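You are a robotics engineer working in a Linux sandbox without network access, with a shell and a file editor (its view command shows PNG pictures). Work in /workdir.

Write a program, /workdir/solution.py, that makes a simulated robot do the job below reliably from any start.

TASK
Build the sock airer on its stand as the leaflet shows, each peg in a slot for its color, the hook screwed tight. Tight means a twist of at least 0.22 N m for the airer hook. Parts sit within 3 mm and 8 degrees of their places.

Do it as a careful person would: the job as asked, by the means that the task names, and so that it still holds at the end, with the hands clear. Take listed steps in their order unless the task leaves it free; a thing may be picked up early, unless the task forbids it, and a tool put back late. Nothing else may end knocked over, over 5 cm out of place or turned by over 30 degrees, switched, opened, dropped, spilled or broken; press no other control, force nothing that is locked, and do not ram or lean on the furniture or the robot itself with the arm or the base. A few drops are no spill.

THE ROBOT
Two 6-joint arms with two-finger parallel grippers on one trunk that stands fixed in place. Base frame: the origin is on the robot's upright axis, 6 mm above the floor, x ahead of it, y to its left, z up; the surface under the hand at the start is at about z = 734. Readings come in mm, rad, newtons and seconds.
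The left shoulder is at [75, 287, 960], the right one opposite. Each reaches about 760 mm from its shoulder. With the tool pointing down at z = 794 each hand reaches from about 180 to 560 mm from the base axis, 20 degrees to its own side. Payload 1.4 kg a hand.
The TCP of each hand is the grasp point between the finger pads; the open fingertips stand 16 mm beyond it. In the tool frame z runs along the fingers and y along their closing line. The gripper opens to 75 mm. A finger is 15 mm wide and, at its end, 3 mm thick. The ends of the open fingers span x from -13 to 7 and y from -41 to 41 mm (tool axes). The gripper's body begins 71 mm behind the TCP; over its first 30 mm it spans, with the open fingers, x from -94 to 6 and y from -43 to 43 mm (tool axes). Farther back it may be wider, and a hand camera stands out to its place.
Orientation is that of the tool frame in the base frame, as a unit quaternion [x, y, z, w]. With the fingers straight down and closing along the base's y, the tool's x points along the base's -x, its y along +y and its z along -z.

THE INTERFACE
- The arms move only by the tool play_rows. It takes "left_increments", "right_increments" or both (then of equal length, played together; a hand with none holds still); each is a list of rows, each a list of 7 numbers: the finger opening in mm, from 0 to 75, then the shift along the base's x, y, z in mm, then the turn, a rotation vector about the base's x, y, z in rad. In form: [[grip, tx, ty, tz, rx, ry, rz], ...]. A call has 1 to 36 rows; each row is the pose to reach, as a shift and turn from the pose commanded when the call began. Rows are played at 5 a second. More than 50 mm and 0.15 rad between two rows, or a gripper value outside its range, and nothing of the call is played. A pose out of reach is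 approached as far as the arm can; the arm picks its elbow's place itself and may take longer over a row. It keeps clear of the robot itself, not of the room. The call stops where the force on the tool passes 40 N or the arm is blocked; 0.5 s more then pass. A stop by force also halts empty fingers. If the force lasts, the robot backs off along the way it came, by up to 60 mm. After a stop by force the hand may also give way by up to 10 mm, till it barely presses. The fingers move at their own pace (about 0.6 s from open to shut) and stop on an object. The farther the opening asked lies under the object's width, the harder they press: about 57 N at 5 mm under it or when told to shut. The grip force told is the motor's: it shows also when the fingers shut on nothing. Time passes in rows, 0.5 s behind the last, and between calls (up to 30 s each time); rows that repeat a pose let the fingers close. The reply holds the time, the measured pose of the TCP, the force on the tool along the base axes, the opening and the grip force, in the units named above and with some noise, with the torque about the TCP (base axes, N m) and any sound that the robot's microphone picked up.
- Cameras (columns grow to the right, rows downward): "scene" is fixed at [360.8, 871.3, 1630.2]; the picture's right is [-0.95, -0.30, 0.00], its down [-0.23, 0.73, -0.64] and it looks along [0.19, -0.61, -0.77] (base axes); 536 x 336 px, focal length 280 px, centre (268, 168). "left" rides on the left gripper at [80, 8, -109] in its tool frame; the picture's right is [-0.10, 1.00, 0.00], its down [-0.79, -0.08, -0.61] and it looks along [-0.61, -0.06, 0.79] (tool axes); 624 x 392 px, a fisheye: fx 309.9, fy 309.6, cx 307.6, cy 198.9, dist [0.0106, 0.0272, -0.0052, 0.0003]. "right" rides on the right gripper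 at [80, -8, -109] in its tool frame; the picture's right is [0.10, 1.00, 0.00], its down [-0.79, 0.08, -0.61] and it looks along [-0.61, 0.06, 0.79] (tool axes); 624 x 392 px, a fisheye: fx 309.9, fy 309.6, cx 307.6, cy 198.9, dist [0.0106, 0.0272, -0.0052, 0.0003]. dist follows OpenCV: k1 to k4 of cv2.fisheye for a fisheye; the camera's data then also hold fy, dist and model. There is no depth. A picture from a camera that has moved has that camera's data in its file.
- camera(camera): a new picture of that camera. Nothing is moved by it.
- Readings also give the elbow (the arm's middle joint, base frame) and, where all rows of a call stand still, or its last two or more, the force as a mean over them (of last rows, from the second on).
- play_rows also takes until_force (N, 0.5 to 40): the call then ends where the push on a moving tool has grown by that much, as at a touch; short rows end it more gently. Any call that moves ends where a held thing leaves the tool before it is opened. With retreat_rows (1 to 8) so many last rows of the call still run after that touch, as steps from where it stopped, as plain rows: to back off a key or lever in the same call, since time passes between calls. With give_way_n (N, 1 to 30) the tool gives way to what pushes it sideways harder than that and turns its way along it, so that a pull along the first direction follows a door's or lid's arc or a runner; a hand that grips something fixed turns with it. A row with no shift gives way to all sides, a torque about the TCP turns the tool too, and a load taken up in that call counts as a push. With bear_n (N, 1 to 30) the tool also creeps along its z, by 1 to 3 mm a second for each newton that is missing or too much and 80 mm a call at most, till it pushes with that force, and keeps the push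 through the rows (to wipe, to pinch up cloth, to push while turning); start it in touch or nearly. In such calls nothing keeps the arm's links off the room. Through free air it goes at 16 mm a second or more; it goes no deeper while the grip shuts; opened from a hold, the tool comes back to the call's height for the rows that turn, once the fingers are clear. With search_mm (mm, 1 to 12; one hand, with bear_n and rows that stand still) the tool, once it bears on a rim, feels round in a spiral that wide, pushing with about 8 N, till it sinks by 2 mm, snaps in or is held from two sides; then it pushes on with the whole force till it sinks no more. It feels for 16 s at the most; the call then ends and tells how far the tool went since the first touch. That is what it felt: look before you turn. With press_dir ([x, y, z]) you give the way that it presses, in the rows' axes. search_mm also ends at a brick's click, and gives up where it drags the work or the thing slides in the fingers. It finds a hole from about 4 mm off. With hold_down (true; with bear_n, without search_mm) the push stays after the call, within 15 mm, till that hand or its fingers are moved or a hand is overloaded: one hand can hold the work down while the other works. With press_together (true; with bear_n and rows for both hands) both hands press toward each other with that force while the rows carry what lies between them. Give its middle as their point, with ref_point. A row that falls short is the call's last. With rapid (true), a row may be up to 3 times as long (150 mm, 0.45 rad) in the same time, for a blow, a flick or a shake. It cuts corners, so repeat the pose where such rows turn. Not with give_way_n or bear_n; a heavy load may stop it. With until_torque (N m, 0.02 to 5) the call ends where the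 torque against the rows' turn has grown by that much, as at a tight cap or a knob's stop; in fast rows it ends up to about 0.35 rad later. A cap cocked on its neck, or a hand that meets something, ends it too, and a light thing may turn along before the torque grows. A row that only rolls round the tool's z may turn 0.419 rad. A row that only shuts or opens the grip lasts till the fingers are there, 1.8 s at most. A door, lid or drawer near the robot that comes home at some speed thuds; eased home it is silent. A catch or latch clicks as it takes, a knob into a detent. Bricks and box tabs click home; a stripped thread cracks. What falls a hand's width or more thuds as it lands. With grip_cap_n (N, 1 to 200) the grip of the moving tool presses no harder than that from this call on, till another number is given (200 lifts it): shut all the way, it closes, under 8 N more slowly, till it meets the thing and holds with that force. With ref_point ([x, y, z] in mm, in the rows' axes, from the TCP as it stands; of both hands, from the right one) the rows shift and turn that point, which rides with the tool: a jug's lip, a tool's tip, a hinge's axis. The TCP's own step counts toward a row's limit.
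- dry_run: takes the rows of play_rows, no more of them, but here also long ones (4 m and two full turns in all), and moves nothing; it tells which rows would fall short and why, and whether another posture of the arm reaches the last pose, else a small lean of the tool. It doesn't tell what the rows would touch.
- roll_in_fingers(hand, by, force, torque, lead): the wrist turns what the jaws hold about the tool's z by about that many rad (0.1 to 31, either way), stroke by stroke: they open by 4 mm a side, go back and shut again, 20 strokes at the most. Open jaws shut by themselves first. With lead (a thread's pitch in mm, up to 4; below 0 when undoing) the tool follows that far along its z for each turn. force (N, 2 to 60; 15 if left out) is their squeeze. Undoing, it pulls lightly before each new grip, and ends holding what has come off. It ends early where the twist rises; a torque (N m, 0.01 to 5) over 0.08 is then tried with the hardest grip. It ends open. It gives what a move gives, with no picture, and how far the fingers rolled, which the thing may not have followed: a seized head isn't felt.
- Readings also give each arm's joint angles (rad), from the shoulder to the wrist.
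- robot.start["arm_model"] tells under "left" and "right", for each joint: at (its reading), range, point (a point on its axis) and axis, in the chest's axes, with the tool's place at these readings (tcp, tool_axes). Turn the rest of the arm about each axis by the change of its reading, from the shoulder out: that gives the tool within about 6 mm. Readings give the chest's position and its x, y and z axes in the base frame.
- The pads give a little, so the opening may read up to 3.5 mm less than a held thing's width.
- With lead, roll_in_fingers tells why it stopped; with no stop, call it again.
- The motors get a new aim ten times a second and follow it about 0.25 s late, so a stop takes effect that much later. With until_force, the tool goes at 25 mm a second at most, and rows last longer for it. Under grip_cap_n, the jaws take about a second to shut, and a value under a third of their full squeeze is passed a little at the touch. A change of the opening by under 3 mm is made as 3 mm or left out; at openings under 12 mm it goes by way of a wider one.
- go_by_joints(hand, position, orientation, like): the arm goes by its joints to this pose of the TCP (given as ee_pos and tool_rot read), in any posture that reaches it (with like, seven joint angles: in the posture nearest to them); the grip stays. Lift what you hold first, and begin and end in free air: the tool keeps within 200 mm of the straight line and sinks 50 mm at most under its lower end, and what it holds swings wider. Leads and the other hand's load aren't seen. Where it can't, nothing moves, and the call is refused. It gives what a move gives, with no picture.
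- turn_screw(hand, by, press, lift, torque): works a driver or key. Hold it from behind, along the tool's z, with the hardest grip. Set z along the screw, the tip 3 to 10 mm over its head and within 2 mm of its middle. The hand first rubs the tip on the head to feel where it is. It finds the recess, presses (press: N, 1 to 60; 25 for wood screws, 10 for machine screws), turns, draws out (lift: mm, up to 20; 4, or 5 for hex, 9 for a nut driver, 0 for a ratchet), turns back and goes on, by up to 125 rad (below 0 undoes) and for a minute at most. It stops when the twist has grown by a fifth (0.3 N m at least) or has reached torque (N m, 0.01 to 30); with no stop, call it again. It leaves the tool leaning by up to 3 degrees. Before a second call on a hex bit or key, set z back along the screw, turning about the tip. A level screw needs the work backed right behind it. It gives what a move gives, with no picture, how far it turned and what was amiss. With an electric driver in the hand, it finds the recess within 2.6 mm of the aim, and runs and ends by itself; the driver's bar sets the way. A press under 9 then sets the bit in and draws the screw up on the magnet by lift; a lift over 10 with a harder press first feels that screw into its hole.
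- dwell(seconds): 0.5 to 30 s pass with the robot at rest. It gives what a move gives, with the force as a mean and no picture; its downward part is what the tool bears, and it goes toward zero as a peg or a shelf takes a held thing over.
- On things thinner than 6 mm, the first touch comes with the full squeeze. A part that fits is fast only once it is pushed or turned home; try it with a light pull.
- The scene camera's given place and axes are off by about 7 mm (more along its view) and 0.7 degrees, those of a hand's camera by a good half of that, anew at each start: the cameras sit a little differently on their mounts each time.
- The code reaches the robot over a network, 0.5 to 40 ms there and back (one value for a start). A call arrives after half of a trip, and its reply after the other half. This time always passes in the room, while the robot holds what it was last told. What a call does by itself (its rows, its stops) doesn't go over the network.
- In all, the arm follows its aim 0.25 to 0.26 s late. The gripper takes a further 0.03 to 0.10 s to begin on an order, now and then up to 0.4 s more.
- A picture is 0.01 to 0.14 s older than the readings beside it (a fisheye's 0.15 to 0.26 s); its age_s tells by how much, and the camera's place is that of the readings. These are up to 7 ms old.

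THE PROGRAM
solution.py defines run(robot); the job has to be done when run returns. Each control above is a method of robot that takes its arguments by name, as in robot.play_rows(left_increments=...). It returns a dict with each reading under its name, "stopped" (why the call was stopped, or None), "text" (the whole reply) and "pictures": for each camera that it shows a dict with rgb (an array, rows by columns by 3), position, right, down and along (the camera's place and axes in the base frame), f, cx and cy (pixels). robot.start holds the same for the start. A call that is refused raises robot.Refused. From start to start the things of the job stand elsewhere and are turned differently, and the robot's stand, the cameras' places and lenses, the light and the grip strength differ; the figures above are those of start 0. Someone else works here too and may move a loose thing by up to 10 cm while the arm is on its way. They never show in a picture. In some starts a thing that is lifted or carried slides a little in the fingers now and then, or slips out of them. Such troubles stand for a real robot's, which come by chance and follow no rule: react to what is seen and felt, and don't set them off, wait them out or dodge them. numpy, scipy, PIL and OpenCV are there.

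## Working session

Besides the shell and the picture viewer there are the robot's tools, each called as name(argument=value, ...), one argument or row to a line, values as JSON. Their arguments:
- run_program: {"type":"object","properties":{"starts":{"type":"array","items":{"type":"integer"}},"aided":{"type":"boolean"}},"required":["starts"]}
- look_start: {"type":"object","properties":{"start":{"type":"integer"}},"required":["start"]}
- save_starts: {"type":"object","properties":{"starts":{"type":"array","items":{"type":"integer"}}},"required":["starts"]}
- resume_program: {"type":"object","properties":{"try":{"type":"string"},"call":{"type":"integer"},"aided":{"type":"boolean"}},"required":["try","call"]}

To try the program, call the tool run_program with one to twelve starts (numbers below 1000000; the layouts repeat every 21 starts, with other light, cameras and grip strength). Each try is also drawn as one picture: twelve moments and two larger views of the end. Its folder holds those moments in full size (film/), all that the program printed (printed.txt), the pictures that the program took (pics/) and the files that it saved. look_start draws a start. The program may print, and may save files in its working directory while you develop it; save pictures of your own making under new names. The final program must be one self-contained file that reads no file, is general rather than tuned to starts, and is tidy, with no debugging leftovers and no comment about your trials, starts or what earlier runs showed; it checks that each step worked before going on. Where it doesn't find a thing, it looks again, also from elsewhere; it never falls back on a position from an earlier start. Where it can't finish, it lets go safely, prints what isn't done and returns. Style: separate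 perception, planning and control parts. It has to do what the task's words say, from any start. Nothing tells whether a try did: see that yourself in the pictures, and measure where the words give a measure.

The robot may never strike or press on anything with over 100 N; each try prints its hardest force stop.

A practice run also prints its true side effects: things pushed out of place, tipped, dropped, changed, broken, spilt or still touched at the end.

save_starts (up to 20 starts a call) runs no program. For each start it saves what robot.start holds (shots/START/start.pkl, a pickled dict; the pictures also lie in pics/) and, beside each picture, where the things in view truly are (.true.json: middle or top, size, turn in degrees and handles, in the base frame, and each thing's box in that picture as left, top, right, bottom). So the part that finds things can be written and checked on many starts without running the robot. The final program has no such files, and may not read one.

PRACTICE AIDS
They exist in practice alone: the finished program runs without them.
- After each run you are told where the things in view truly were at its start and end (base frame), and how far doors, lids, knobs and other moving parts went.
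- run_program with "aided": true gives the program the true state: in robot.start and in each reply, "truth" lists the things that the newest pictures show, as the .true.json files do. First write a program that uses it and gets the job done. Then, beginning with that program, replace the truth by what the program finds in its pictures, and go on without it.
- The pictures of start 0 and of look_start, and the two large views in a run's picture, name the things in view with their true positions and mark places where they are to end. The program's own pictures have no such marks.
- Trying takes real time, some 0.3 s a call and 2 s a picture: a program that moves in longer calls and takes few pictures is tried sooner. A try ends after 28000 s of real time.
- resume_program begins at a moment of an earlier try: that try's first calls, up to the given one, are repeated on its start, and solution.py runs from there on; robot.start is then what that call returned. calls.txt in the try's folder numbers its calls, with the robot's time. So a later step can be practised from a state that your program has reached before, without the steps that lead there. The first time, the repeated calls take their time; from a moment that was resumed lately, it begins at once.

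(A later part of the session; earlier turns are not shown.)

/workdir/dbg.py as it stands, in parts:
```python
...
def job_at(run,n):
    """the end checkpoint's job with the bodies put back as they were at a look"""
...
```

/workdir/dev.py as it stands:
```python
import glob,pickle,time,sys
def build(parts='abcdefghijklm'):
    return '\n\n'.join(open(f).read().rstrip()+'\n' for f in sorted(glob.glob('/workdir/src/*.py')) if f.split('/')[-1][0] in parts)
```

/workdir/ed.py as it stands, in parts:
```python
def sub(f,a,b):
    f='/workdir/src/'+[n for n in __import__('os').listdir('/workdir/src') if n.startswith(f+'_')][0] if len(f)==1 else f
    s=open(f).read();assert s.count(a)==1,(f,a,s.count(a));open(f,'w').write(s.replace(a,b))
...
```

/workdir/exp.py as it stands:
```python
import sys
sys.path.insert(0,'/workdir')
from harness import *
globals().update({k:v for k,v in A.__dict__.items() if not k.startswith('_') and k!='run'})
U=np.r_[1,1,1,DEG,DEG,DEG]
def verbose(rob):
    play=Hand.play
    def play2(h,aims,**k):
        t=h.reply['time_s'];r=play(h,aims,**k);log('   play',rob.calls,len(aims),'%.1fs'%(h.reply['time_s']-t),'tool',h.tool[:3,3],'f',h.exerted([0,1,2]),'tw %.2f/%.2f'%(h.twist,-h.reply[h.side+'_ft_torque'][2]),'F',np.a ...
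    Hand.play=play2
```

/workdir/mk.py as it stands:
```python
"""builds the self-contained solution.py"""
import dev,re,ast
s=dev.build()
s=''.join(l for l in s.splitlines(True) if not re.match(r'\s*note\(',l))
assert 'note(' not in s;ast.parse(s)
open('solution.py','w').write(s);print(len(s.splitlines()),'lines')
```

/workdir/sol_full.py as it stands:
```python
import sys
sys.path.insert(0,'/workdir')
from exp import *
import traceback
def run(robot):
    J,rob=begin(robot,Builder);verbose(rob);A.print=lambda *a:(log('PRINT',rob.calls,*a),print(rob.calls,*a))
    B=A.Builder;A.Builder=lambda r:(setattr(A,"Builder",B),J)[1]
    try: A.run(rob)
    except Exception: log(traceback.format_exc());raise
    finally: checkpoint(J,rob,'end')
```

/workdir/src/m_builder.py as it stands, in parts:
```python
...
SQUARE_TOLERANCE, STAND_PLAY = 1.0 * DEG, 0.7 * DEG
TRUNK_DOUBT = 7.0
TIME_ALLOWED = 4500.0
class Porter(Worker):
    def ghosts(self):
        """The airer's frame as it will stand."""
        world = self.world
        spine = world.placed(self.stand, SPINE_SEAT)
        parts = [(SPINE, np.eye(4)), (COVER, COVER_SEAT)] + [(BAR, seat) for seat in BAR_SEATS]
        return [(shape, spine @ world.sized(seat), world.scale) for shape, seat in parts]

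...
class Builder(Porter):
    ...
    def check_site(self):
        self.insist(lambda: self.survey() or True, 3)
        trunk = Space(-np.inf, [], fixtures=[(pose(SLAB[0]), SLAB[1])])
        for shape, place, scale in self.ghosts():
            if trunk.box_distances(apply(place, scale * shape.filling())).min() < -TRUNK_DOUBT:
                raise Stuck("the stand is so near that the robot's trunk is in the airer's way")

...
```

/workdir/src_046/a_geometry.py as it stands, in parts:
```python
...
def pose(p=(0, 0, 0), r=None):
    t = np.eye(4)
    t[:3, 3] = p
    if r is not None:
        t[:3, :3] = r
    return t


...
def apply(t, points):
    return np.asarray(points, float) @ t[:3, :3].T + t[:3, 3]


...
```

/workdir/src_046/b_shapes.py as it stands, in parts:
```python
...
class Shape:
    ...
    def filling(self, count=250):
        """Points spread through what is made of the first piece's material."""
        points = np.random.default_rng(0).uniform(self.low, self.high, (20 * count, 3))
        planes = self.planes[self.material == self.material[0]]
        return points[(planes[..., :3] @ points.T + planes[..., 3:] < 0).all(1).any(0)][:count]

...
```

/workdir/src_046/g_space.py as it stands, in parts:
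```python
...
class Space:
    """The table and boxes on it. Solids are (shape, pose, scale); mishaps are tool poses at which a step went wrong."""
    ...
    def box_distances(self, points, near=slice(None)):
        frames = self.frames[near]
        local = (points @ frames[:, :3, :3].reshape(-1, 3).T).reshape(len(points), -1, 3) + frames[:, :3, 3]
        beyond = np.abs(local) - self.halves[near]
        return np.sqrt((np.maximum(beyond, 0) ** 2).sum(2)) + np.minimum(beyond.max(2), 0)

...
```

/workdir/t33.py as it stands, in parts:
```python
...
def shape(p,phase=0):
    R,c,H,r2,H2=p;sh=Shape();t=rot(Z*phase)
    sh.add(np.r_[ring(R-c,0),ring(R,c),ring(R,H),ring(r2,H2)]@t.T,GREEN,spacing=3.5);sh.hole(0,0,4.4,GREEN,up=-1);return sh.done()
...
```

```bash
cd /workdir && python3 - <<'E'
from ed import *
sub('m',"TRUNK_DOUBT = 7.0","TRUNK_DOUBT = 4.0")
sub('m',"scale * shape.filling())).min()","scale * shape.filling(3000))).min()")
E
cat > t95.py <<'E'
from t46 import *
trunk=Space(-np.inf,[],fixtures=[(pose(SLAB[0]),SLAB[1])])
for run in ('044_start3','047_start24'):
    n=int(sorted(glob.glob(f'runs/{run}/dbg/*.pkl'))[6][-8:-4])
    J=job_at(run,n)
    print(n,'%.1f'%min(trunk.box_distances(apply(p,s*sh.filling(3000))).min() for sh,p,s in J.ghosts()))
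E
python3 t95.py; cat src/k_scout.py
```

```text
69 -10.7
67 -8.3
# =============================================================================
# The scout: moves the cameras about and keeps the model of the world up to date.
# =============================================================================

TABLE_GUESS = 734.0
UNSEEN_HEIGHT = 115.0
WORK_RADIUS = 800.0
SURE_CAPS = 12  # fewer of the rack's caps may match its pattern in a wrong way
ON_TABLE = sigmas(4, 4, 0.15, 0.2, 0.05, 1.5)
ROLLED_ABOUT = sigmas(2, 2, 2, 3, 5, 8)
IN_SLOT = sigmas(0.6, 0.6, 0.15, 0.8, 0.8, 1.5)
SEATED = sigmas(0.5, 0.5, 1.0, 1.0, 1.0, 1.5)
PROUD = sigmas(2, 1.5, 3, 4, 6, 4)
ANYHOW = sigmas(5, 5, 5, 12, 6, 6)
RINGS_OF_VIEWS = (({'left': (-45, -15, 15, 45, 75, 105), 'right': (35, 5, -25, -55)}, 330, 1040, 10),
                  ({'left': (90, 65, 40, 15, -10, -35), 'right': (25, 0, -25, -50)}, 500, 1010, 28))


class Scout:
    def __init__(self, robot):
        self.robot = robot
        self.world = world = World(robot.start, TABLE_GUESS)
        self.hands = {world.arms[side]: Hand(robot, world, side) for side in HANDS}
        self.rack, self.stand = world.declare('rack', RACK), world.declare('stand', STAND)
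        self.spine, self.cover, self.hook = (world.declare(*what) for what in (('spine', SPINE), ('cover strip', COVER), ('hook', HOOK)))
        self.bars = [world.declare('cross bar', BAR) for _ in range(3)]
        self.pegs = [world.declare('peg', PEGS[colour]) for _, colour in RACK_SLOTS]
        self.strips = [self.cover, self.spine, *self.bars]
        self.parked, self.mishaps = set(), []
        self.top = self.table_top = None
        self.blank = world.save()

    # ----- what is where

    def knows(self, body):
        return body in self.world.bodies

    def slots(self):
        """Every slot that can take a peg now: its parent, its pose there, and the colour that belongs in it."""
        slots = [(self.rack, pose(slot), None) for slot, _ in RACK_SLOTS]
        for side in (-1, 1) if self.hook.parent is self.spine else ():
            slots += [(bar, pose((side * x, 0, BAR_HEIGHT)), colour) for bar in self.bars for x, colour in ((INNER_SLOT, YELLOW), (OUTER_SLOT, BLUE))]
            slots.append((self.spine, pose((side * END_SLOT, 0, SPINE_HEIGHT)), RED))
        return slots

    def peg_in(self, parent, slot):
        return next((peg for peg in filter(self.knows, self.pegs) if peg.parent is parent and norm((peg.local - slot)[:2, 3]) < 22), None)

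    def slot_of(self, peg):
        return min((slot for parent, slot, _ in self.slots() if parent is peg.parent), key=lambda slot: norm((peg.local - slot)[:2, 3]))

    def pride(self, peg):
        """How far a peg stands proud of its slot."""
        return (peg.local - self.slot_of(peg))[2, 3]

    def bench(self):
        """The stand's pose, turned so that its y points away from the robot."""
        t = self.world.pose_of(self.stand)
        return t if t[:2, 1] @ t[:2, 3] > 0 else t @ flat_pose((0, 0, 0), math.pi)

    # ----- getting about

    def easel(self):
        """A box for the leaflet, which leans back behind the stand and behind whatever lies there."""
        bench, foot = self.bench(), 175.0
        for shape, t, scale in (self.world.solid(body) for body in self.world.bodies if body.parent is None):
            points = apply(inv(bench) @ t, shape_balls(shape, scale)[:, :3])
            foot = max(foot, points[np.abs(points[:, 0]) < 330, 1].max(initial=0) + 25)
        return bench @ pose((0, foot, 0), rot(-X * 25 * DEG)) @ pose((0, 100, 200)), np.array([300.0, 100.0, 200.0])

    def space(self, without=(), extra=()):
        world = self.world
        solids = [world.solid(body) for body in world.bodies if body not in without and not isinstance(body.root.parent, Arm)]
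        if not self.knows(self.stand):
            return Space(world.table + UNSEEN_HEIGHT, solids)
        return Space(world.table, [*solids, *extra], (TRUNK, self.easel()), self.mishaps)

    def balls(self, hand):
        balls = gripper_balls(max(hand.gap, hand.grip), hand.arm.sign)
        if hand.held:
            balls = np.r_[balls, carried(shape_balls(hand.held.shape, self.world.scale), hand.held.local)]
        return balls

    def go(self, hand, q):
        self.make_room_for(hand)
        self.travel(hand, q)

    def travel(self, hand, q):
        way = find_way(hand.arm, hand.q, q, self.space(), self.balls(hand))
        if not way:
            raise Trouble('there is no free way')
        hand.travel(way)

    def park(self, hand):
        if hand not in self.parked:
            self.travel(hand, posture_at(hand.arm, 65 * DEG, 270, 1030, 8 * DEG))
            self.parked.add(hand)

    def make_room_for(self, hand):
        for other in self.hands.values():
            if other is not hand:
                self.park(other)
        self.parked.discard(hand)

    def look(self, hand):
        view = hand.look()
        self.world.arrive(view)
        return view

    def observe(self, hand, *bodies, without=None):
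        """Fits the model to a new picture; tells whether these bodies show as they should."""
        world, view = self.world, self.look(hand)
        before = best = world.save()
        best_share, supports = 0.35, {}
        for reaches in ((7, 3.5, 2), (16, 9, 4, 2), (36, 24, 14, 7, 3.5, 2)):
            view.support = {}
            if reaches[0] > 20:
                world.doubt(view.arm)
            world.fit(view, [body for body in world.bodies if body not in (hand.held, without)], reaches)
            share = Support.pooled(view.support.values()).share
            share += 0.1 * (all(view.support.get(body, Support()).good for body in bodies) - 1)
            if share > best_share + 0.05:
                best, best_share, supports = world.save(), share, view.support
            world.restore(before)
            if best_share > 0.72 and all(supports.get(body, Support()).good for body in bodies):
                break
        world.restore(best)
        view.support, hand.view = supports, view
        return all(supports.get(body, Support()).good for body in bodies)

    def look_from(self, hand, q):
        self.go(hand, q)
        return self.look(hand)

    def look_at(self, hand, point, distance, roll=None):
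        space, balls = self.space(), self.balls(hand)
        for q in viewpoints(hand.arm, hand.lens, point, distance, roll):
            if space.clearance(hand.arm.true_tool(q), balls) > 30:
                return self.look_from(hand, q)
        return None

    def look_around(self, point, count, distance=220):
        """Views of a point from places that lie well apart."""
        world, space, options, views = self.world, self.space(), [], []
        solids = [world.solid(body) for body in world.bodies]
        for hand in self.hands.values():
            postures = viewpoints(hand.arm, hand.lens, point, distance)
            for q in postures[::1 + len(postures) // 200]:
                tool = hand.arm.true_tool(q)
                away = apply(tool, hand.arm.mount()[:3, 3]) - point
                if space.clearance(tool, self.balls(hand)) > 35 and tool[2, 3] > world.table + UNSEEN_HEIGHT:
                    hidden = (cast(solids, point + away, unit(ring(20, 0, 5) - away))[0] < norm(away) - 30).mean()
                    options.append((norm(away) / distance + 2 * hidden, hand, q, unit(away)))
        chosen = []
        for _ in range(min(count, len(options))):
            chosen.append(min(options, key=lambda one: one[0] + 5 * sum(max(0, 0.75 - norm(one[3] - other[3])) for other in chosen)))
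        for _, hand, q, _ in sorted(chosen, key=lambda one: one[1] in self.parked):
            hand.grip = hand.grip if hand.held else FULL_GAP
            self.go(hand, q)
            self.observe(hand)
            views.append(hand.view)
        return views

    # ----- the first look round

    def sight_rack(self, view):
        """Fits the model to the pattern of caps if enough of it shows. Returns the rack's rough place if any of it does."""
        world = self.world
        found = view and find_rack(view.picture, world.camera(view), world.table)
        if not found:
            return None
        place, caps, pixels = found
        if len(caps) >= SURE_CAPS:
            if not self.knows(self.rack):
                world.attach(self.rack, None, place, sigmas(40, 40, 0.15, 0.05, 0.05, 10))
                for peg, (slot, _) in zip(self.pegs, RACK_SLOTS):
                    world.attach(peg, self.rack, pose(slot), IN_SLOT)
            world.fit_points(view, self.rack, caps, pixels, 2.0)
            world.fit(view)
        return apply(world.placed(None, place), Z * RACK_SIZE[2])

    def seek_rack(self, views):
        more = (self.look_from(hand, posture_at(hand.arm, azimuth * DEG, 320, 1030, 15 * DEG))
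                for azimuth in (-15, -45, 15, 45) for hand in self.hands.values())
        for view in itertools.chain(views, more):
            hint = self.sight_rack(view)
            if hint is not None and not self.knows(self.rack):
                self.sight_rack(self.look_at(self.hands[view.arm], hint, 330))
            if self.knows(self.rack):
                return
        raise Trouble('the peg rack is not in sight')

    def calibrate(self):
        """Learns each arm's errors from its own fingers and from the rack, seen in several postures."""
        world, hands = self.world, list(self.hands.values())[::-1]
        world.restore(self.blank)
        views = [self.look(hand) for hand in hands]
        for view in views:
            world.fit_fingers(view)
        self.seek_rack(views)
        for hand in hands:
            for roll, distance in ((0, 330), (-80, 250), (-35, 360), (35, 240), (80, 310)):
                view = self.look_at(hand, apply(world.pose_of(self.rack), Z * RACK_SIZE[2]), distance, roll * DEG)
                if view:
                    self.sight_rack(view)
                    views.append(view)
        return views

    def sweep(self, azimuths, radius, height, pitch):
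        views = []
        for hand in self.hands.values():
            for azimuth in azimuths[hand.side]:
                views.append(self.look_from(hand, posture_at(hand.arm, azimuth * DEG, radius, height, pitch * DEG)))
                self.world.fit(views[-1])
        return views

    def survey(self):
        world, loose = self.world, [*self.strips, self.hook]
        views = self.calibrate()
        for ring_of_views in RINGS_OF_VIEWS:
            views += self.sweep(*ring_of_views)
            self.search([self.stand], views)
            if self.knows(self.stand):
                self.search(loose, views)
                world.start_over()
                for view in views[:2]:
                    world.fit_fingers(view)
                for view in views:
                    world.arrive(view)
                    world.fit(view)
                self.search(loose, views)
                if all(map(self.knows, loose)):
                    break
        if not self.knows(self.stand):
            raise Trouble('the stand is not in sight')
        world.anchor(self.stand)
        self.map_table(views, loose)
        for hand in self.hands.values():
            self.polish(hand)

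    def polish(self, hand):
        """Looks at the stand from the postures in which the arm's model is least sure."""
        world, arm = self.world, hand.arm
        options = viewpoints(arm, hand.lens, apply(world.pose_of(self.stand), Z * POST_TOP / 2), 170, least_elbow=0.45)
        options = options[np.linspace(0, len(options) - 1, min(len(options), 150)).astype(int)]
        options = options[self.space().clearance(arm.true_tool(options), self.balls(hand)) > 45]
        for _ in range(min(len(options), 3)):
            note('unsure', max(world.uncertainty(arm, q) for q in options))
            self.go(hand, max(options, key=lambda q: world.uncertainty(arm, q)))
            self.observe(hand)

    def map_table(self, views, loose):
        """Finds the part of the table that things can be put on: it looks bare and lies about the kit."""
        world, bench = self.world, self.bench()
        self.top = TopView([Sight.of(world, view, loose) for view in views], world.table + 5)
        for body in filter(self.knows, loose):
            self.top.cover_up(*world.solid(body))
        kit = np.vstack([apply(t, shape_balls(shape, scale)[:, :3]) for shape, t, scale in map(world.solid, world.bodies)])
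        kit = apply(inv(bench), kit)
        about = self.top.region(apply(bench, corners(kit.min(0) - (200, 60, 0), np.maximum(kit.max(0) + (200, 15, 0), 130))))
        _, patches = cv2.connectedComponents((about & (cv2.blur(self.top.maps[None], (3, 3)) > 0.45)).astype(np.uint8))
        self.table_top = patches == np.bincount(patches[patches > 0]).argmax()

    # ----- finding what has no place

    def best_views(self, body, views, count=3):
        world = self.world
        solid, solids = world.solid(body), [world.solid(other) for other in world.bodies]

        def worth(view):
            camera = world.camera(view)
            away = camera[:3, 3] - solid[1][:3, 3]
            return len(view.picture.predict_edges(camera, solid, solids).point) * away[2] / norm(away) ** 2

        return sorted(views, key=worth)[::-1][:count]

    def try_place(self, body, parent, local, sigma, views):
        """Puts a body at a supposed place and tells how well the pictures bear that out."""
        world = self.world
        world.attach(body, parent, local, sigma)
        supports = []
        for view in self.best_views(body, views):
            world.arrive(view)
            world.fit(view, [body])
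            supports.append(view.support.pop(body, Support()))
        return Support.pooled(supports)

    def adopt_best(self, body, candidates, views, least=-np.inf, enough=np.inf):
        """Of (score, parent, pose, sigma) candidates, keeps the best that the pictures bear out."""
        world = self.world
        before = best = world.save()
        best_score = least
        for score, *place in candidates:
            support = self.try_place(body, *place, views)
            if support.good and score + support.share > best_score:
                best_score, best = score + support.share, world.save()
            world.restore(before)
            if best_score >= enough:
                break
        world.restore(best)
        return best is not before

    def find_in_slot(self, peg, parent, slot, views):
        """Looks whether a peg is in a slot, and if it is right down or stands proud."""
        world = self.world
        solids = [world.solid(body) for body in world.bodies]
        places = [slot @ pose(r=rot(Y * lean * DEG)) @ pose(Z * height) for height in (0, *range(6, 55, 5))
                  for lean in (0, -12, 12)[:1 + 2 * (height > 20)]]
        placed = [world.placed(parent, place) for place in places]
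        scores = sum((Sight.of(world, view, world.bodies).coverage(solids, peg.shape, placed, world.scale) for view in views), np.zeros(len(places)))
        return self.adopt_best(peg, [(scores[k] / scores.max() - 0.1 * (k > 0), parent, places[k], PROUD if k else SEATED)
                                     for k in np.argsort(-scores)[:4] if scores[k] > max(0.7 * scores.max(), 20)], views)

    def search(self, bodies, views):
        world, top = self.world, None
        bodies = [body for body in bodies if not self.knows(body)]
        sights = [Sight.of(world, view) for view in views] if bodies else []
        for body in bodies:
            if body is self.hook:
                for spot, witnesses in spots_of(sights, world.table + 14, GREEN, (15, 40)):
                    if norm(spot - self.bench()[:3, 3]) < WORK_RADIUS and self.adopt_best(body, (
                            (score, None, place, ROLLED_ABOUT) for score, place in hook_poses(spot, witnesses, world.table, world.scale)), views):
                        break
            elif body in self.pegs:
                for parent, slot, _ in self.slots():
                    if norm(world.placed(parent, slot)[:2, 3] - body.last_place[:2]) < 22 and not self.peg_in(parent, slot):
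                        self.find_in_slot(body, parent, slot, views)
            else:
                top = top or TopView(sights, world.table + 8)
                places = top.matches(body.shape.material[0], *(world.scale * (body.shape.high - body.shape.low)[:2]))
                if self.adopt_best(body, ((0, None, place, ON_TABLE) for place in places), views, enough=0):
                    top.cover_up(*world.solid(body))

    def placing(self, body, t):
        """The parent, pose and sigma for a body that has been made out at this pose."""
        world = self.world
        if body.shape in (BAR, COVER) and t[2, 2] < 0:
            t = t @ pose(Z * body.shape.high[2] * world.scale, rot(X * math.pi))
        for parent, slot, _ in self.slots() if body in self.pegs and t[2, 2] > UPRIGHT else ():
            mouth = apply(inv(t), world.placed(parent, slot)[:3, 3])
            if norm(mouth[:2]) < 7 and -PEG_REACH < mouth[2] < 6:
                return parent, world.local_to(parent, t), PROUD
        return None, world.local_to(None, t), ANYHOW

    def track_down(self, body, views):
        """Takes a closer look at each trace of a body that may lie anyhow and on anything."""
        world, area = self.world, self.top.region(self.top.xy[self.table_top])
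        for trace in Traces(world, views, body.shape, self.top, area).clouds()[:3]:
            near = self.look_around(trace.mean(0), 4, 200 + 100 * (body in self.strips))
            traces = Traces(world, near, body.shape, self.top, area)
            cloud = next((cloud for cloud in traces.clouds() if np.linalg.norm(cloud - trace.mean(0), axis=1).min() < 60), trace)
            if body is self.hook:
                spot = cloud.mean(0)
                floor, witnesses = max(world.table, spot[2] - KNOB_RADIUS), [(Sight.of(world, view, world.bodies), spot) for view in near]
                found = [(score, shifted(t, Z * floor)) for score, t in hook_poses(spot, witnesses, floor, world.scale)]
            else:
                found = traces.poses(cloud)
            note('trace', len(trace), trace.mean(0), len(cloud), [('%.2f' % score, t[:3, 3], t[2, :3]) for score, t in found])
            if self.adopt_best(body, [(score, *self.placing(body, t)) for score, t in found], near):
                return

    def find(self, body):
        """Looks for a body that has no place: first where it was last, then all over the table."""
        views, rings = [], list(RINGS_OF_VIEWS)
        while not self.knows(body):
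            if not views and body.last_place is not None:
                views = self.look_around(np.r_[body.last_place[:2], self.world.table + 30], 4, 280)
            elif rings:
                views += self.sweep(*rings.pop(0))
            else:
                raise Stuck(f'the {body.name} is not to be found')
            views = views or self.sweep(*rings.pop(0))
            self.search([body], views)
            if not self.knows(body):
                self.track_down(body, views)
```

```bash
cd /workdir && cat solution.py | head -60; grep -a "PRINT\|^route\|^push\|^drop\|DROP" runs/047_start27/log.txt | sed 's/array//g; s/np.float[0-9]*//g' | cut -c1-130 | head -70
```

```text
import sys
sys.path.insert(0,'/workdir')
from exp import *
import traceback,drops
def stand_test(J,rob):
    W=J.world;b=J.bench();J.clear_site()
    for body,frame,spots in ((J.stand,b,[((s*50,-45,45),Y) for s in (1,-1)]+[((s*85,0,55),-s*X) for s in (1,-1)]),):
        for p,d in spots:
            way=frame[:3,:3]@d;plan=plan_touch(list(J.hands),J.space(),[apply(frame,np.array(p,float))],8*way)
            if plan: break
        hand=J.touch(body,*plan,0.0);q=hand.q;t0=hand.tool
        for f in (3,6,9,12,16,20,25):
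            hand.glide([pose(hand.tool[:3,3]*(1,1,0)+t0[:3,3]*Z,t0[:3,:3])],pulls=f*way);hand.glide([pose(hand.tool[:3,3]*(1,1,0)+t0[:3,3]*Z,t0[:3,:3])],pulls=f*way)
            print(p,f,'N: went %.1f'%((hand.tool-t0)[:3,3]@way),'F %.1f'%(np.array(hand.reply[hand.side+'_ft_force'])@way))
        hand.move_to(t0);hand.rise(50);print('stand still there',J.observe(hand,body),hand.view.support.get(body))
def run(robot):
    J,rob=begin(robot,Builder);verbose(rob);A.print=lambda *a:(log('PRINT',rob.calls,*a),print(rob.calls,*a))
    k=int(os.getcwd().split('start')[-1].split('/')[0])
    B=A.Builder;A.Builder=lambda r:(setattr(A,"Builder",B),J)[1]
    try:
        if k==24: A.Builder=B;J.survey();stand_test(J,rob)
        elif k in (27,31): A.Builder=B;J.survey();drops.drop_test(J,rob,[('hook',w) for w in ('table','stand','rack','stand','table','rack')],k)
        else: A.run(rob)
    except Exception: log(traceback.format_exc());raise
    finally: checkpoint(J,rob,'end')
route hook 1.2 [('right', '90', 'w19', ([-10.3,  19.1,   9.6]), ([539.1, -51.4, 766.2]), 0.2764294899262815)]
PRINT 71 Trying again: dropped hook over table [403.6 125.2 793.2]
route hook 1.4 [('left', '90', 'w19', ([ 2.2, 20.9,  9.6]), ([308.5, 146.1, 766.2]), (0.55337065))]
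PRINT 92 Trying again: stopped in row 3 (left hand): the held thing left the tool; the commanded pose is now the measured one
route hook 1.4 [('right', '90', 'w19', ([ 5.4, 20. ,  9.6]), ([ 631.8, -106.3,  766.2]), 0.389798085814559)]
PRINT 98 Trying again: the hook is not where it was
route hook 1.1 [('right', '90', 'w19', ([-10.5,  19.2,   9.6]), ([539.1, -56.4, 766.2]), 0.18285478090349636)]
PRINT 133 Trying again: the hook did not stay where it was put
route hook 1.5 [('right', '63', 'w27', ([ 3.8, 15.2, 15.4]), ([ 631.8, -101.3,  766.2]), 0.1418983047039043)]
PRINT 167 recovered
route hook 1.0 [('right', '90', 'w19', ([-1.8, 22. ,  9.6]), ([ 624.3, -118.7,  766.2]), 0.025416130288562336)]
PRINT 183 Trying again: dropped hook over stand [419.5 163.4 884.4]
route hook inf []
push [428.9 157.6 750. ] [-67.8 -17.5   0. ] False left
route hook 1.4 [('left', '90', 'w19', ([ 3.1, 20.8,  9.6]), ([308.5, 146.1, 766.2]), (0.45139176))]
PRINT 238 recovered
route hook 0.8 [('right', '65', 'w27', ([-4.8, 15.5, 15. ]), ([ 446.1, -348.7,  766.2]), 0.6432348223379734)]
PRINT 255 Trying again: dropped hook over rack [ 348.8 -144.9  886.6]
route hook 1.3 [('right', '90', 'w19', ([-9.6, 18.8,  9.6]), ([ 338.3, -303.7,  766.2]), 0.2140074885944568)]
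PRINT 296 recovered
route hook 0.9 [('right', '65', 'w27', ([-8.3, 14. , 15. ]), ([ 314.2, -330. ,  766.2]), 0.04455972150120353)]
PRINT 309 Trying again: dropped hook over stand [425.1 138.4 887.6]
route hook inf []
push [389.  175.5 750. ] [  -4.6 -119.9    0. ] False left
route hook inf []
push [399.  138.9 750. ] [ -60.  -103.9    0. ] True right
route hook inf []
push [354.9  68.2 750. ] [70.  0.  0.] True left
route hook inf []
push [409.   69.1 750. ] [-30.3  17.5   0. ] True left
route hook inf []
push [371.  44. 750.] [34.4 -6.4  0. ] False left
route hook inf []
push [412.5  69.1 750. ] [-19.  -29.4   0. ] False left
PRINT 424 STUCK dropped hook over stand [425.1 138.4 887.6]
route hook inf []
push [351.6  54.9 750. ] [ 17.5 -30.3   0. ] True right
route hook inf []
push [368.5  13.1 750. ] [32.5 12.9  0. ] False left
route hook inf []
push [354.5  58.8 750. ] [ 35.  -60.6   0. ] True right
route hook inf []
push [370.9  14.9 750. ] [ 0. 35.  0.] True right
route hook inf []
push [373.3  23.9 750. ] [ 0. 35.  0.] True left
route hook inf []
push [370.5  44.1 750. ] [ -0. -35.   0.] True right
route hook 1.1 [('right', '90', 'w19', ([ 8.8, 18.7,  9.6]), ([623.6, -89.6, 766.2]), 0.2954398325915606)]
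PRINT 538 Trying again: dropped hook over table [415.7  18.  793.2]
PRINT 538 STUCK dropped hook over table [415.7  18.  793.2]
```

```bash
cd /workdir && cp solution.py sol_exp.py && python3 mk.py && head -30 solution.py && python3 -c "import solution"
```

```text
3132 lines
import contextlib
import functools
import itertools
import math
from dataclasses import dataclass, field, replace

import cv2
import numpy as np
from scipy import ndimage
from scipy.spatial import ConvexHull
from scipy.spatial.transform import Rotation

# =============================================================================
# Geometry. Lengths are in mm, angles in rad; a pose is a 4 x 4 matrix.
# =============================================================================

DEG = math.pi / 180
X, Y, Z = np.eye(3)
DOWN = np.diag([-1.0, 1.0, -1.0])
UPRIGHT = 0.8  # the cosine of the tilt up to which a part counts as upright


def unit(v):
    v = np.asarray(v, float)
    return v / (np.linalg.norm(v, axis=-1, keepdims=True) + 1e-12)


def skew(v):
    return np.array([[0, -v[2], v[1]], [v[2], 0, -v[0]], [-v[1], v[0], 0]])
```

run_program(
  starts=[45,42],
)

```text
start 45: the program ran to its end; ended at 106 s after 56 calls; force stops 0; side effects: none; picture: runs/048_start45/film.png
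truly, at the start (base frame, mm): airer spine middle [178.0, 646.0, 766.0], turned -173.0 degrees; cross bar middle [42.0, 712.0, 749.0], turned 43.0 degrees; cross bar middle [-3.0, 787.0, 749.0], turned 50.0 degrees; cross bar middle [-97.0, 899.0, 749.0], turned 17.0 degrees; cover strip middle [493.0, 300.0, 748.0], turned 125.0 degrees; red hanging peg middle [472.0, 239.0, 786.0], turned -48.0 degrees; red hanging peg middle [361.0, 211.0, 786.0], turned -48.0 degrees; yellow hanging peg middle [287.0, 218.0, 786.0], turned -48.0 degrees; yellow hanging peg middle [360.0, 137.0, 786.0], turned -48.0 degrees; yellow hanging peg middle [434.0, 131.0, 786.0], turned -48.0 degrees; yellow hanging peg middle [362.0, 286.0, 786.0], turned -48.0 degrees; yellow hanging peg middle [435.0, 205.0, 786.0], turned -48.0 degrees; yellow hanging peg middle [508.0, 199.0, 786.0], turned -48.0 degrees; blue hanging peg middle [324.0, 178.0, 786.0], turned -48.0 degrees; blue hanging peg middle [397.0, 97.0, 786.0], turned -48.0 degrees; blue hanging peg middle [324.0, 252.0, 786.0], turned -48.0 degrees
truly, at the end (base frame, mm): airer spine middle [178.0, 646.0, 766.0], turned -173.0 degrees; cross bar middle [42.0, 712.0, 749.0], turned 43.0 degrees; cross bar middle [-3.0, 787.0, 749.0], turned 50.0 degrees; cross bar middle [-97.0, 899.0, 749.0], turned 17.0 degrees; cover strip middle [493.0, 300.0, 748.0], turned 125.0 degrees; red hanging peg middle [472.0, 239.0, 786.0], turned -48.0 degrees; red hanging peg middle [361.0, 211.0, 786.0], turned -48.0 degrees; yellow hanging peg middle [287.0, 218.0, 786.0], turned -48.0 degrees; yellow hanging peg middle [360.0, 137.0, 786.0], turned -48.0 degrees; yellow hanging peg middle [434.0, 131.0, 786.0], turned -48.0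 degrees; yellow hanging peg middle [362.0, 286.0, 786.0], turned -48.0 degrees; yellow hanging peg middle [435.0, 205.0, 786.0], turned -48.0 degrees; yellow hanging peg middle [508.0, 199.0, 786.0], turned -48.0 degrees; blue hanging peg middle [324.0, 178.0, 786.0], turned -48.0 degrees; blue hanging peg middle [397.0, 97.0, 786.0], turned -48.0 degrees; blue hanging peg middle [324.0, 252.0, 786.0], turned -48.0 degrees
Not done, as the stand is so near that the robot's trunk is in the airer's way: looking round, clearing the site, the spine on the stand, the cross bars, the cover strip, the hook screwed tight, the yellow pegs, the blue pegs, the red pegs, every peg seen in its slot, the cross bars set square

start 42: the simulator could not run this start; take another
```

```bash
cd /workdir && ls runs/048_start42 2>/dev/null; cat runs/048_start42/printed.txt 2>/dev/null | tail -5; cp -r src src_049 && cp sol_full.py solution.py
```

```text
pics
printed.txt
solution.py
Done: the cross bars
Done: the cover strip
Done: the hook screwed tight
Done: the yellow pegs
Leaving a slot for later: no hand gets the peg to its place
```

run_program(
  starts=[58,55,56,79,76,21],
  aided=true,
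)

```text
start 58: the program ran to its end; ended at 770 s after 474 calls; force stops 0; side effects: none; picture: runs/049_start58/film.png
truly, at the start (base frame, mm): airer spine middle [576.0, 228.0, 768.0], turned 175.0 degrees; cross bar middle [632.0, 325.0, 751.0], turned -6.0 degrees; cross bar middle [596.0, 403.0, 751.0], turned -2.0 degrees; cross bar middle [624.0, 557.0, 751.0], turned -17.0 degrees; cover strip middle [643.0, -210.0, 751.0], turned -99.0 degrees; red hanging peg middle [455.0, -236.0, 787.0], turned -95.0 degrees; yellow hanging peg middle [412.0, -180.0, 787.0], turned -95.0 degrees; yellow hanging peg middle [402.0, -283.0, 787.0], turned -95.0 degrees; yellow hanging peg middle [445.0, -339.0, 787.0], turned -95.0 degrees; yellow hanging peg middle [498.0, -292.0, 787.0], turned -95.0 degrees; yellow hanging peg middle [541.0, -348.0, 787.0], turned -95.0 degrees; blue hanging peg middle [407.0, -231.0, 787.0], turned -95.0 degrees; blue hanging peg middle [397.0, -335.0, 787.0], turned -95.0 degrees; blue hanging peg middle [459.0, -184.0, 787.0], turned -95.0 degrees; blue hanging peg middle [450.0, -287.0, 787.0], turned -95.0 degrees; blue hanging peg middle [493.0, -344.0, 787.0], turned -95.0 degrees
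truly, at the end (base frame, mm): airer spine middle [586.0, 53.0, 840.0], turned -95.0 degrees; cross bar middle [594.0, 148.0, 837.0], turned -5.0 degrees; cross bar middle [586.0, 52.0, 837.0], turned -5.0 degrees; cross bar middle [578.0, -44.0, 837.0], turned -5.0 degrees; cover strip middle [585.0, 52.0, 848.0], turned -95.0 degrees; red hanging peg middle [546.0, -296.0, 787.0], turned -95.0 degrees; red hanging peg middle [455.0, -236.0, 787.0], turned -95.0 degrees; yellow hanging peg middle [412.0, -180.0, 787.0], turned -95.0 degrees; yellow hanging peg middle [402.0, -283.0, 787.0], turned -95.0 degrees; yellow hanging peg middle [445.0, -339.0, 787.0], turned -95.0 degrees; yellow hanging peg middle [507.0, -188.0, 787.0], turned -95.0 degrees; yellow hanging peg middle [498.0, -292.0, 787.0], turned -95.0 degrees; yellow hanging peg middle [541.0, -348.0, 787.0], turned -95.0 degrees; blue hanging peg middle [407.0, -231.0, 787.0], turned -95.0 degrees; blue hanging peg middle [397.0, -335.0, 787.0], turned -95.0 degrees; blue hanging peg middle [459.0, -184.0, 787.0], turned -95.0 degrees
63 Done: looking round
198 Done: clearing the site
286 Done: the spine on the stand
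443 Done: the cross bars
473 Done: the cover strip
473 Not done, as no hand gets at the hook: the hook screwed tight, the yellow pegs, the blue pegs, the red pegs, every peg seen in its slot, the cross bars set square

start 55: the program ran to its end; ended at 2214 s after 1267 calls; force stops 0; side effects: none; picture: runs/049_start55/film.png
truly, at the start (base frame, mm): airer spine middle [567.0, 216.0, 753.0], turned 14.0 degrees; cross bar middle [539.0, 317.0, 736.0], turned -8.0 degrees; cross bar middle [568.0, 385.0, 736.0], turned -2.0 degrees; cross bar middle [514.0, 457.0, 736.0], turned -170.0 degrees; cover strip middle [429.0, 39.0, 735.0], turned 65.0 degrees; red hanging peg middle [547.0, -322.0, 771.0], turned -92.0 degrees; red hanging peg middle [454.0, -267.0, 771.0], turned -92.0 degrees; yellow hanging peg middle [409.0, -214.0, 771.0], turned -92.0 degrees; yellow hanging peg middle [404.0, -316.0, 771.0], turned -92.0 degrees; yellow hanging peg middle [450.0, -369.0, 771.0], turned -92.0 degrees; yellow hanging peg middle [503.0, -218.0, 771.0], turned -92.0 degrees; yellow hanging peg middle [499.0, -320.0, 771.0], turned -92.0 degrees; yellow hanging peg middle [544.0, -373.0, 771.0], turned -92.0 degrees; blue hanging peg middle [407.0, -265.0, 771.0], turned -92.0 degrees; blue hanging peg middle [402.0, -367.0, 771.0], turned -92.0 degrees; blue hanging peg middle [456.0, -216.0, 771.0], turned -92.0 degrees
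truly, at the end (base frame, mm): airer spine middle [570.0, 27.0, 824.0], turned 87.0 degrees; cross bar middle [565.0, -67.0, 821.0], turned -3.0 degrees; cross bar middle [574.0, 122.0, 821.0], turned -3.0 degrees; cross bar middle [569.0, 28.0, 821.0], turned 177.0 degrees; cover strip middle [570.0, 28.0, 831.0], turned 87.0 degrees; red hanging peg middle [577.0, 168.0, 793.0], turned -92.0 degrees; red hanging peg middle [563.0, -112.0, 794.0], turned -93.0 degrees; yellow hanging peg middle [623.0, -71.0, 806.0], turned 177.0 degrees; yellow hanging peg middle [631.0, 119.0, 805.0], turned -3.0 degrees; yellow hanging peg middle [517.0, 125.0, 805.0], turned -3.0 degrees; yellow hanging peg middle [513.0, 31.0, 805.0], turned 175.0 degrees; yellow hanging peg middle [626.0, 24.0, 805.0], turned 0.0 degrees; yellow hanging peg middle [508.0, -64.0, 805.0], turned -3.0 degrees; blue hanging peg middle [678.0, 22.0, 805.0], turned -5.0 degrees; blue hanging peg middle [682.0, 115.0, 805.0], turned -3.0 degrees; blue hanging peg middle [461.0, 34.0, 805.0], turned 175.0 degrees
61 Done: looking round
113 Done: clearing the site
144 Done: the spine on the stand
242 Done: the cross bars
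278 Done: the cover strip
554 Done: the hook screwed tight
827 Done: the yellow pegs
966 Trying again: the peg is not where it was
1145 Done: the blue pegs
1254 Done: the red pegs
1266 Done: every peg seen in its slot
1266 Done: the cross bars set square

start 56: the program ran to its end; ended at 3019 s after 1690 calls; force stops 0; side effects: none; picture: runs/049_start56/film.png
truly, at the start (base frame, mm): airer spine middle [572.0, 232.0, 768.0], turned -165.0 degrees; cross bar middle [573.0, 351.0, 750.0], turned -8.0 degrees; cross bar middle [554.0, 486.0, 750.0], turned -1.0 degrees; cross bar middle [660.0, 583.0, 750.0], turned 170.0 degrees; cover strip middle [522.0, -463.0, 749.0], turned -11.0 degrees; red hanging peg middle [569.0, -269.0, 788.0], turned -90.0 degrees; red hanging peg middle [466.0, -213.0, 788.0], turned -90.0 degrees; yellow hanging peg middle [415.0, -157.0, 788.0], turned -90.0 degrees; yellow hanging peg middle [415.0, -268.0, 788.0], turned -90.0 degrees; yellow hanging peg middle [466.0, -324.0, 788.0], turned -90.0 degrees; yellow hanging peg middle [518.0, -158.0, 788.0], turned -90.0 degrees; yellow hanging peg middle [517.0, -268.0, 788.0], turned -90.0 degrees; yellow hanging peg middle [568.0, -324.0, 788.0], turned -90.0 degrees; blue hanging peg middle [415.0, -213.0, 788.0], turned -90.0 degrees; blue hanging peg middle [415.0, -324.0, 788.0], turned -90.0 degrees; blue hanging peg middle [466.0, -158.0, 788.0], turned -90.0 degrees
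truly, at the end (base frame, mm): airer spine middle [573.0, 84.0, 845.0], turned 90.0 degrees; cross bar middle [572.0, 186.0, 841.0], turned 0.0 degrees; cross bar middle [572.0, 84.0, 841.0], turned 2.0 degrees; cross bar middle [573.0, -19.0, 841.0], turned 180.0 degrees; cover strip middle [573.0, 84.0, 852.0], turned 90.0 degrees; red hanging peg middle [572.0, 236.0, 811.0], turned -88.0 degrees; red hanging peg middle [573.0, -68.0, 812.0], turned -91.0 degrees; yellow hanging peg middle [635.0, -19.0, 823.0], turned -180.0 degrees; yellow hanging peg middle [633.0, 186.0, 823.0], turned 0.0 degrees; yellow hanging peg middle [512.0, -19.0, 824.0], turned -2.0 degrees; yellow hanging peg middle [510.0, 81.0, 824.0], turned -180.0 degrees; yellow hanging peg middle [511.0, 186.0, 824.0], turned 0.0 degrees; yellow hanging peg middle [633.0, 85.0, 824.0], turned 2.0 degrees; blue hanging peg middle [689.0, 88.0, 823.0], turned 2.0 degrees; blue hanging peg middle [455.0, -19.0, 824.0], turned 180.0 degrees; blue hanging peg middle [691.0, 187.0, 824.0], turned 0.0 degrees
61 Done: looking round
221 Done: clearing the site
252 Done: the spine on the stand
329 Done: the cross bars
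388 Done: the cover strip
682 Done: the hook screwed tight
682 Leaving a slot for later: no hand gets the peg to its place
1095 Done: the yellow pegs
1232 Leaving a slot for later: no hand gets the peg to its place
1450 Done: the blue pegs
1555 Done: the red pegs
1568 Done: every peg seen in its slot
1689 Done: the cross bars set square

start 79: the program ran to its end; ended at 3071 s after 1630 calls; force stops 1, the hardest at 40 N; side effects: none; picture: runs/049_start79/film.png
truly, at the start (base frame, mm): airer spine middle [576.0, 228.0, 768.0], turned 175.0 degrees; cross bar middle [632.0, 325.0, 751.0], turned -6.0 degrees; cross bar middle [596.0, 403.0, 751.0], turned -2.0 degrees; cross bar middle [624.0, 557.0, 751.0], turned -17.0 degrees; cover strip middle [643.0, -210.0, 751.0], turned -99.0 degrees; red hanging peg middle [546.0, -296.0, 787.0], turned -95.0 degrees; red hanging peg middle [455.0, -236.0, 787.0], turned -95.0 degrees; yellow hanging peg middle [412.0, -180.0, 787.0], turned -95.0 degrees; yellow hanging peg middle [402.0, -283.0, 787.0], turned -95.0 degrees; yellow hanging peg middle [445.0, -339.0, 787.0], turned -95.0 degrees; yellow hanging peg middle [507.0, -188.0, 787.0], turned -95.0 degrees; yellow hanging peg middle [498.0, -292.0, 787.0], turned -95.0 degrees; yellow hanging peg middle [541.0, -348.0, 787.0], turned -95.0 degrees; blue hanging peg middle [407.0, -231.0, 787.0], turned -95.0 degrees; blue hanging peg middle [397.0, -335.0, 787.0], turned -95.0 degrees; blue hanging peg middle [459.0, -184.0, 787.0], turned -95.0 degrees
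truly, at the end (base frame, mm): airer spine middle [586.0, 52.0, 840.0], turned -95.0 degrees; cross bar middle [593.0, 148.0, 837.0], turned -5.0 degrees; cross bar middle [586.0, 52.0, 837.0], turned -4.0 degrees; cross bar middle [578.0, -44.0, 837.0], turned -4.0 degrees; cover strip middle [586.0, 52.0, 848.0], turned -95.0 degrees; red hanging peg middle [574.0, -89.0, 809.0], turned -95.0 degrees; yellow hanging peg middle [528.0, 56.0, 821.0], turned 176.0 degrees; yellow hanging peg middle [650.0, 143.0, 821.0], turned -5.0 degrees; yellow hanging peg middle [521.0, -40.0, 821.0], turned -5.0 degrees; yellow hanging peg middle [536.0, 153.0, 821.0], turned 175.0 degrees; yellow hanging peg middle [635.0, -49.0, 821.0], turned 176.0 degrees; yellow hanging peg middle [643.0, 48.0, 821.0], turned -4.0 degrees; blue hanging peg middle [696.0, 43.0, 821.0], turned -5.0 degrees; blue hanging peg middle [703.0, 138.0, 821.0], turned -5.0 degrees; blue hanging peg middle [476.0, 59.0, 821.0], turned 175.0 degrees; blue hanging peg middle [483.0, 157.0, 821.0], turned -5.0 degrees
61 Done: looking round
236 Done: clearing the site
292 Done: the spine on the stand
407 Done: the cross bars
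423 Trying again: the cover strip slipped out of the fingers
448 Trying again: the fingers did not get round the cover strip
474 Done: the cover strip
476 Trying again: the hook is not where it was
559 Trying again: the knob is not between the fingers
719 Done: the hook screwed tight
719 Leaving a slot for later: no hand gets the peg to its place
1108 Trying again: stopped in row 1 (left hand): the force on the tool passed its limit at 40 N (the readings are from after the stop); the commanded pose is now the measured one
1135 Done: the yellow pegs
1160 Trying again: the peg is not where it was
1449 Done: the blue pegs
1556 Done: the red pegs
1569 Done: every peg seen in its slot
1629 Done: the cross bars set square

start 76: the program ran to its end; ended at 2277 s after 1296 calls; force stops 0; side effects: none; picture: runs/049_start76/film.png
truly, at the start (base frame, mm): airer spine middle [567.0, 216.0, 753.0], turned 14.0 degrees; cross bar middle [539.0, 317.0, 736.0], turned -8.0 degrees; cross bar middle [568.0, 385.0, 736.0], turned -2.0 degrees; cross bar middle [514.0, 457.0, 736.0], turned -170.0 degrees; cover strip middle [429.0, 39.0, 735.0], turned 65.0 degrees; red hanging peg middle [547.0, -322.0, 771.0], turned -92.0 degrees; red hanging peg middle [454.0, -267.0, 771.0], turned -92.0 degrees; yellow hanging peg middle [409.0, -214.0, 771.0], turned -92.0 degrees; yellow hanging peg middle [404.0, -316.0, 771.0], turned -92.0 degrees; yellow hanging peg middle [450.0, -369.0, 771.0], turned -92.0 degrees; yellow hanging peg middle [503.0, -218.0, 771.0], turned -92.0 degrees; yellow hanging peg middle [499.0, -320.0, 771.0], turned -92.0 degrees; yellow hanging peg middle [544.0, -373.0, 771.0], turned -92.0 degrees; blue hanging peg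 middle [407.0, -265.0, 771.0], turned -92.0 degrees; blue hanging peg middle [402.0, -367.0, 771.0], turned -92.0 degrees; blue hanging peg middle [456.0, -216.0, 771.0], turned -92.0 degrees
truly, at the end (base frame, mm): airer spine middle [570.0, 28.0, 824.0], turned 87.0 degrees; cross bar middle [569.0, 29.0, 821.0], turned -3.0 degrees; cross bar middle [574.0, 123.0, 821.0], turned -3.0 degrees; cross bar middle [565.0, -66.0, 821.0], turned 177.0 degrees; cover strip middle [569.0, 29.0, 831.0], turned 87.0 degrees; red hanging peg middle [577.0, 169.0, 794.0], turned 88.0 degrees; red hanging peg middle [563.0, -111.0, 794.0], turned -92.0 degrees; yellow hanging peg middle [622.0, -70.0, 805.0], turned 177.0 degrees; yellow hanging peg middle [631.0, 120.0, 805.0], turned -3.0 degrees; yellow hanging peg middle [512.0, 31.0, 805.0], turned -3.0 degrees; yellow hanging peg middle [517.0, 127.0, 806.0], turned -4.0 degrees; yellow hanging peg middle [508.0, -63.0, 805.0], turned -4.0 degrees; yellow hanging peg middle [626.0, 26.0, 805.0], turned -3.0 degrees; blue hanging peg middle [678.0, 24.0, 805.0], turned -4.0 degrees; blue hanging peg middle [461.0, 34.0, 805.0], turned -1.0 degrees; blue hanging peg middle [683.0, 118.0, 805.0], turned -3.0 degrees
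61 Done: looking round
133 Done: clearing the site
162 Done: the spine on the stand
230 Trying again: the cross bar is not between the fingers
233 Trying again: the cross bar is not where it was
273 Done: the cross bars
299 Done: the cover strip
522 Done: the hook screwed tight
522 Leaving a slot for later: no hand gets the peg to its place
821 Done: the yellow pegs
1118 Done: the blue pegs
1222 Done: the red pegs
1236 Done: every peg seen in its slot
1295 Done: the cross bars set square

start 21: the program ran to its end; ended at 2358 s after 1334 calls; force stops 1, the hardest at 94 N; side effects: none; picture: runs/049_start21/film.png
truly, at the start (base frame, mm): airer spine middle [574.0, 265.0, 758.0], turned -25.0 degrees; cross bar middle [584.0, 619.0, 740.0], turned -18.0 degrees; cross bar middle [648.0, 400.0, 740.0], turned 9.0 degrees; cross bar middle [593.0, 510.0, 740.0], turned 5.0 degrees; cover strip middle [648.0, 19.0, 739.0], turned -120.0 degrees; red hanging peg middle [539.0, -239.0, 777.0], turned -96.0 degrees; red hanging peg middle [446.0, -176.0, 777.0], turned -96.0 degrees; yellow hanging peg middle [402.0, -117.0, 777.0], turned -96.0 degrees; yellow hanging peg middle [391.0, -224.0, 777.0], turned -96.0 degrees; yellow hanging peg middle [435.0, -282.0, 777.0], turned -96.0 degrees; yellow hanging peg middle [501.0, -127.0, 777.0], turned -96.0 degrees; yellow hanging peg middle [490.0, -234.0, 777.0], turned -96.0 degrees; yellow hanging peg middle [533.0, -293.0, 777.0], turned -96.0 degrees; blue hanging peg middle [396.0, -170.0, 777.0], turned -96.0 degrees; blue hanging peg middle [385.0, -277.0, 777.0], turned -96.0 degrees; blue hanging peg middle [451.0, -122.0, 777.0], turned -96.0 degrees
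truly, at the end (base frame, mm): airer spine middle [581.0, 110.0, 832.0], turned -95.0 degrees; cross bar middle [590.0, 209.0, 829.0], turned -6.0 degrees; cross bar middle [571.0, 11.0, 829.0], turned -5.0 degrees; cross bar middle [580.0, 110.0, 829.0], turned -6.0 degrees; cover strip middle [581.0, 110.0, 840.0], turned -95.0 degrees; red hanging peg middle [567.0, -37.0, 800.0], turned -94.0 degrees; red hanging peg middle [595.0, 257.0, 801.0], turned -94.0 degrees; yellow hanging peg middle [650.0, 202.0, 812.0], turned -7.0 degrees; yellow hanging peg middle [639.0, 103.0, 812.0], turned -6.0 degrees; yellow hanging peg middle [511.0, 16.0, 812.0], turned 174.0 degrees; yellow hanging peg middle [521.0, 116.0, 812.0], turned -6.0 degrees; yellow hanging peg middle [630.0, 7.0, 812.0], turned 175.0 degrees; yellow hanging peg middle [531.0, 215.0, 812.0], turned -6.0 degrees; blue hanging peg middle [695.0, 98.0, 812.0], turned -6.0 degrees; blue hanging peg middle [683.0, 1.0, 813.0], turned -5.0 degrees; blue hanging peg middle [467.0, 122.0, 812.0], turned -5.0 degrees
60 Done: looking round
91 Trying again: the hook did not stay where it was put
128 Done: clearing the site
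186 Done: the spine on the stand
282 Done: the cross bars
316 Done: the cover strip
577 Done: the hook screwed tight
881 Done: the yellow pegs
1071 Trying again: stopped in row 27 (right hand): the force on the tool passed its limit at 94 N (the readings are from after the stop); the commanded pose is now the measured one
1075 Trying again: the peg is not where it was
1190 Done: the blue pegs
1252 Done: the red pegs
1265 Done: every peg seen in its slot
1333 Done: the cross bars set square
```

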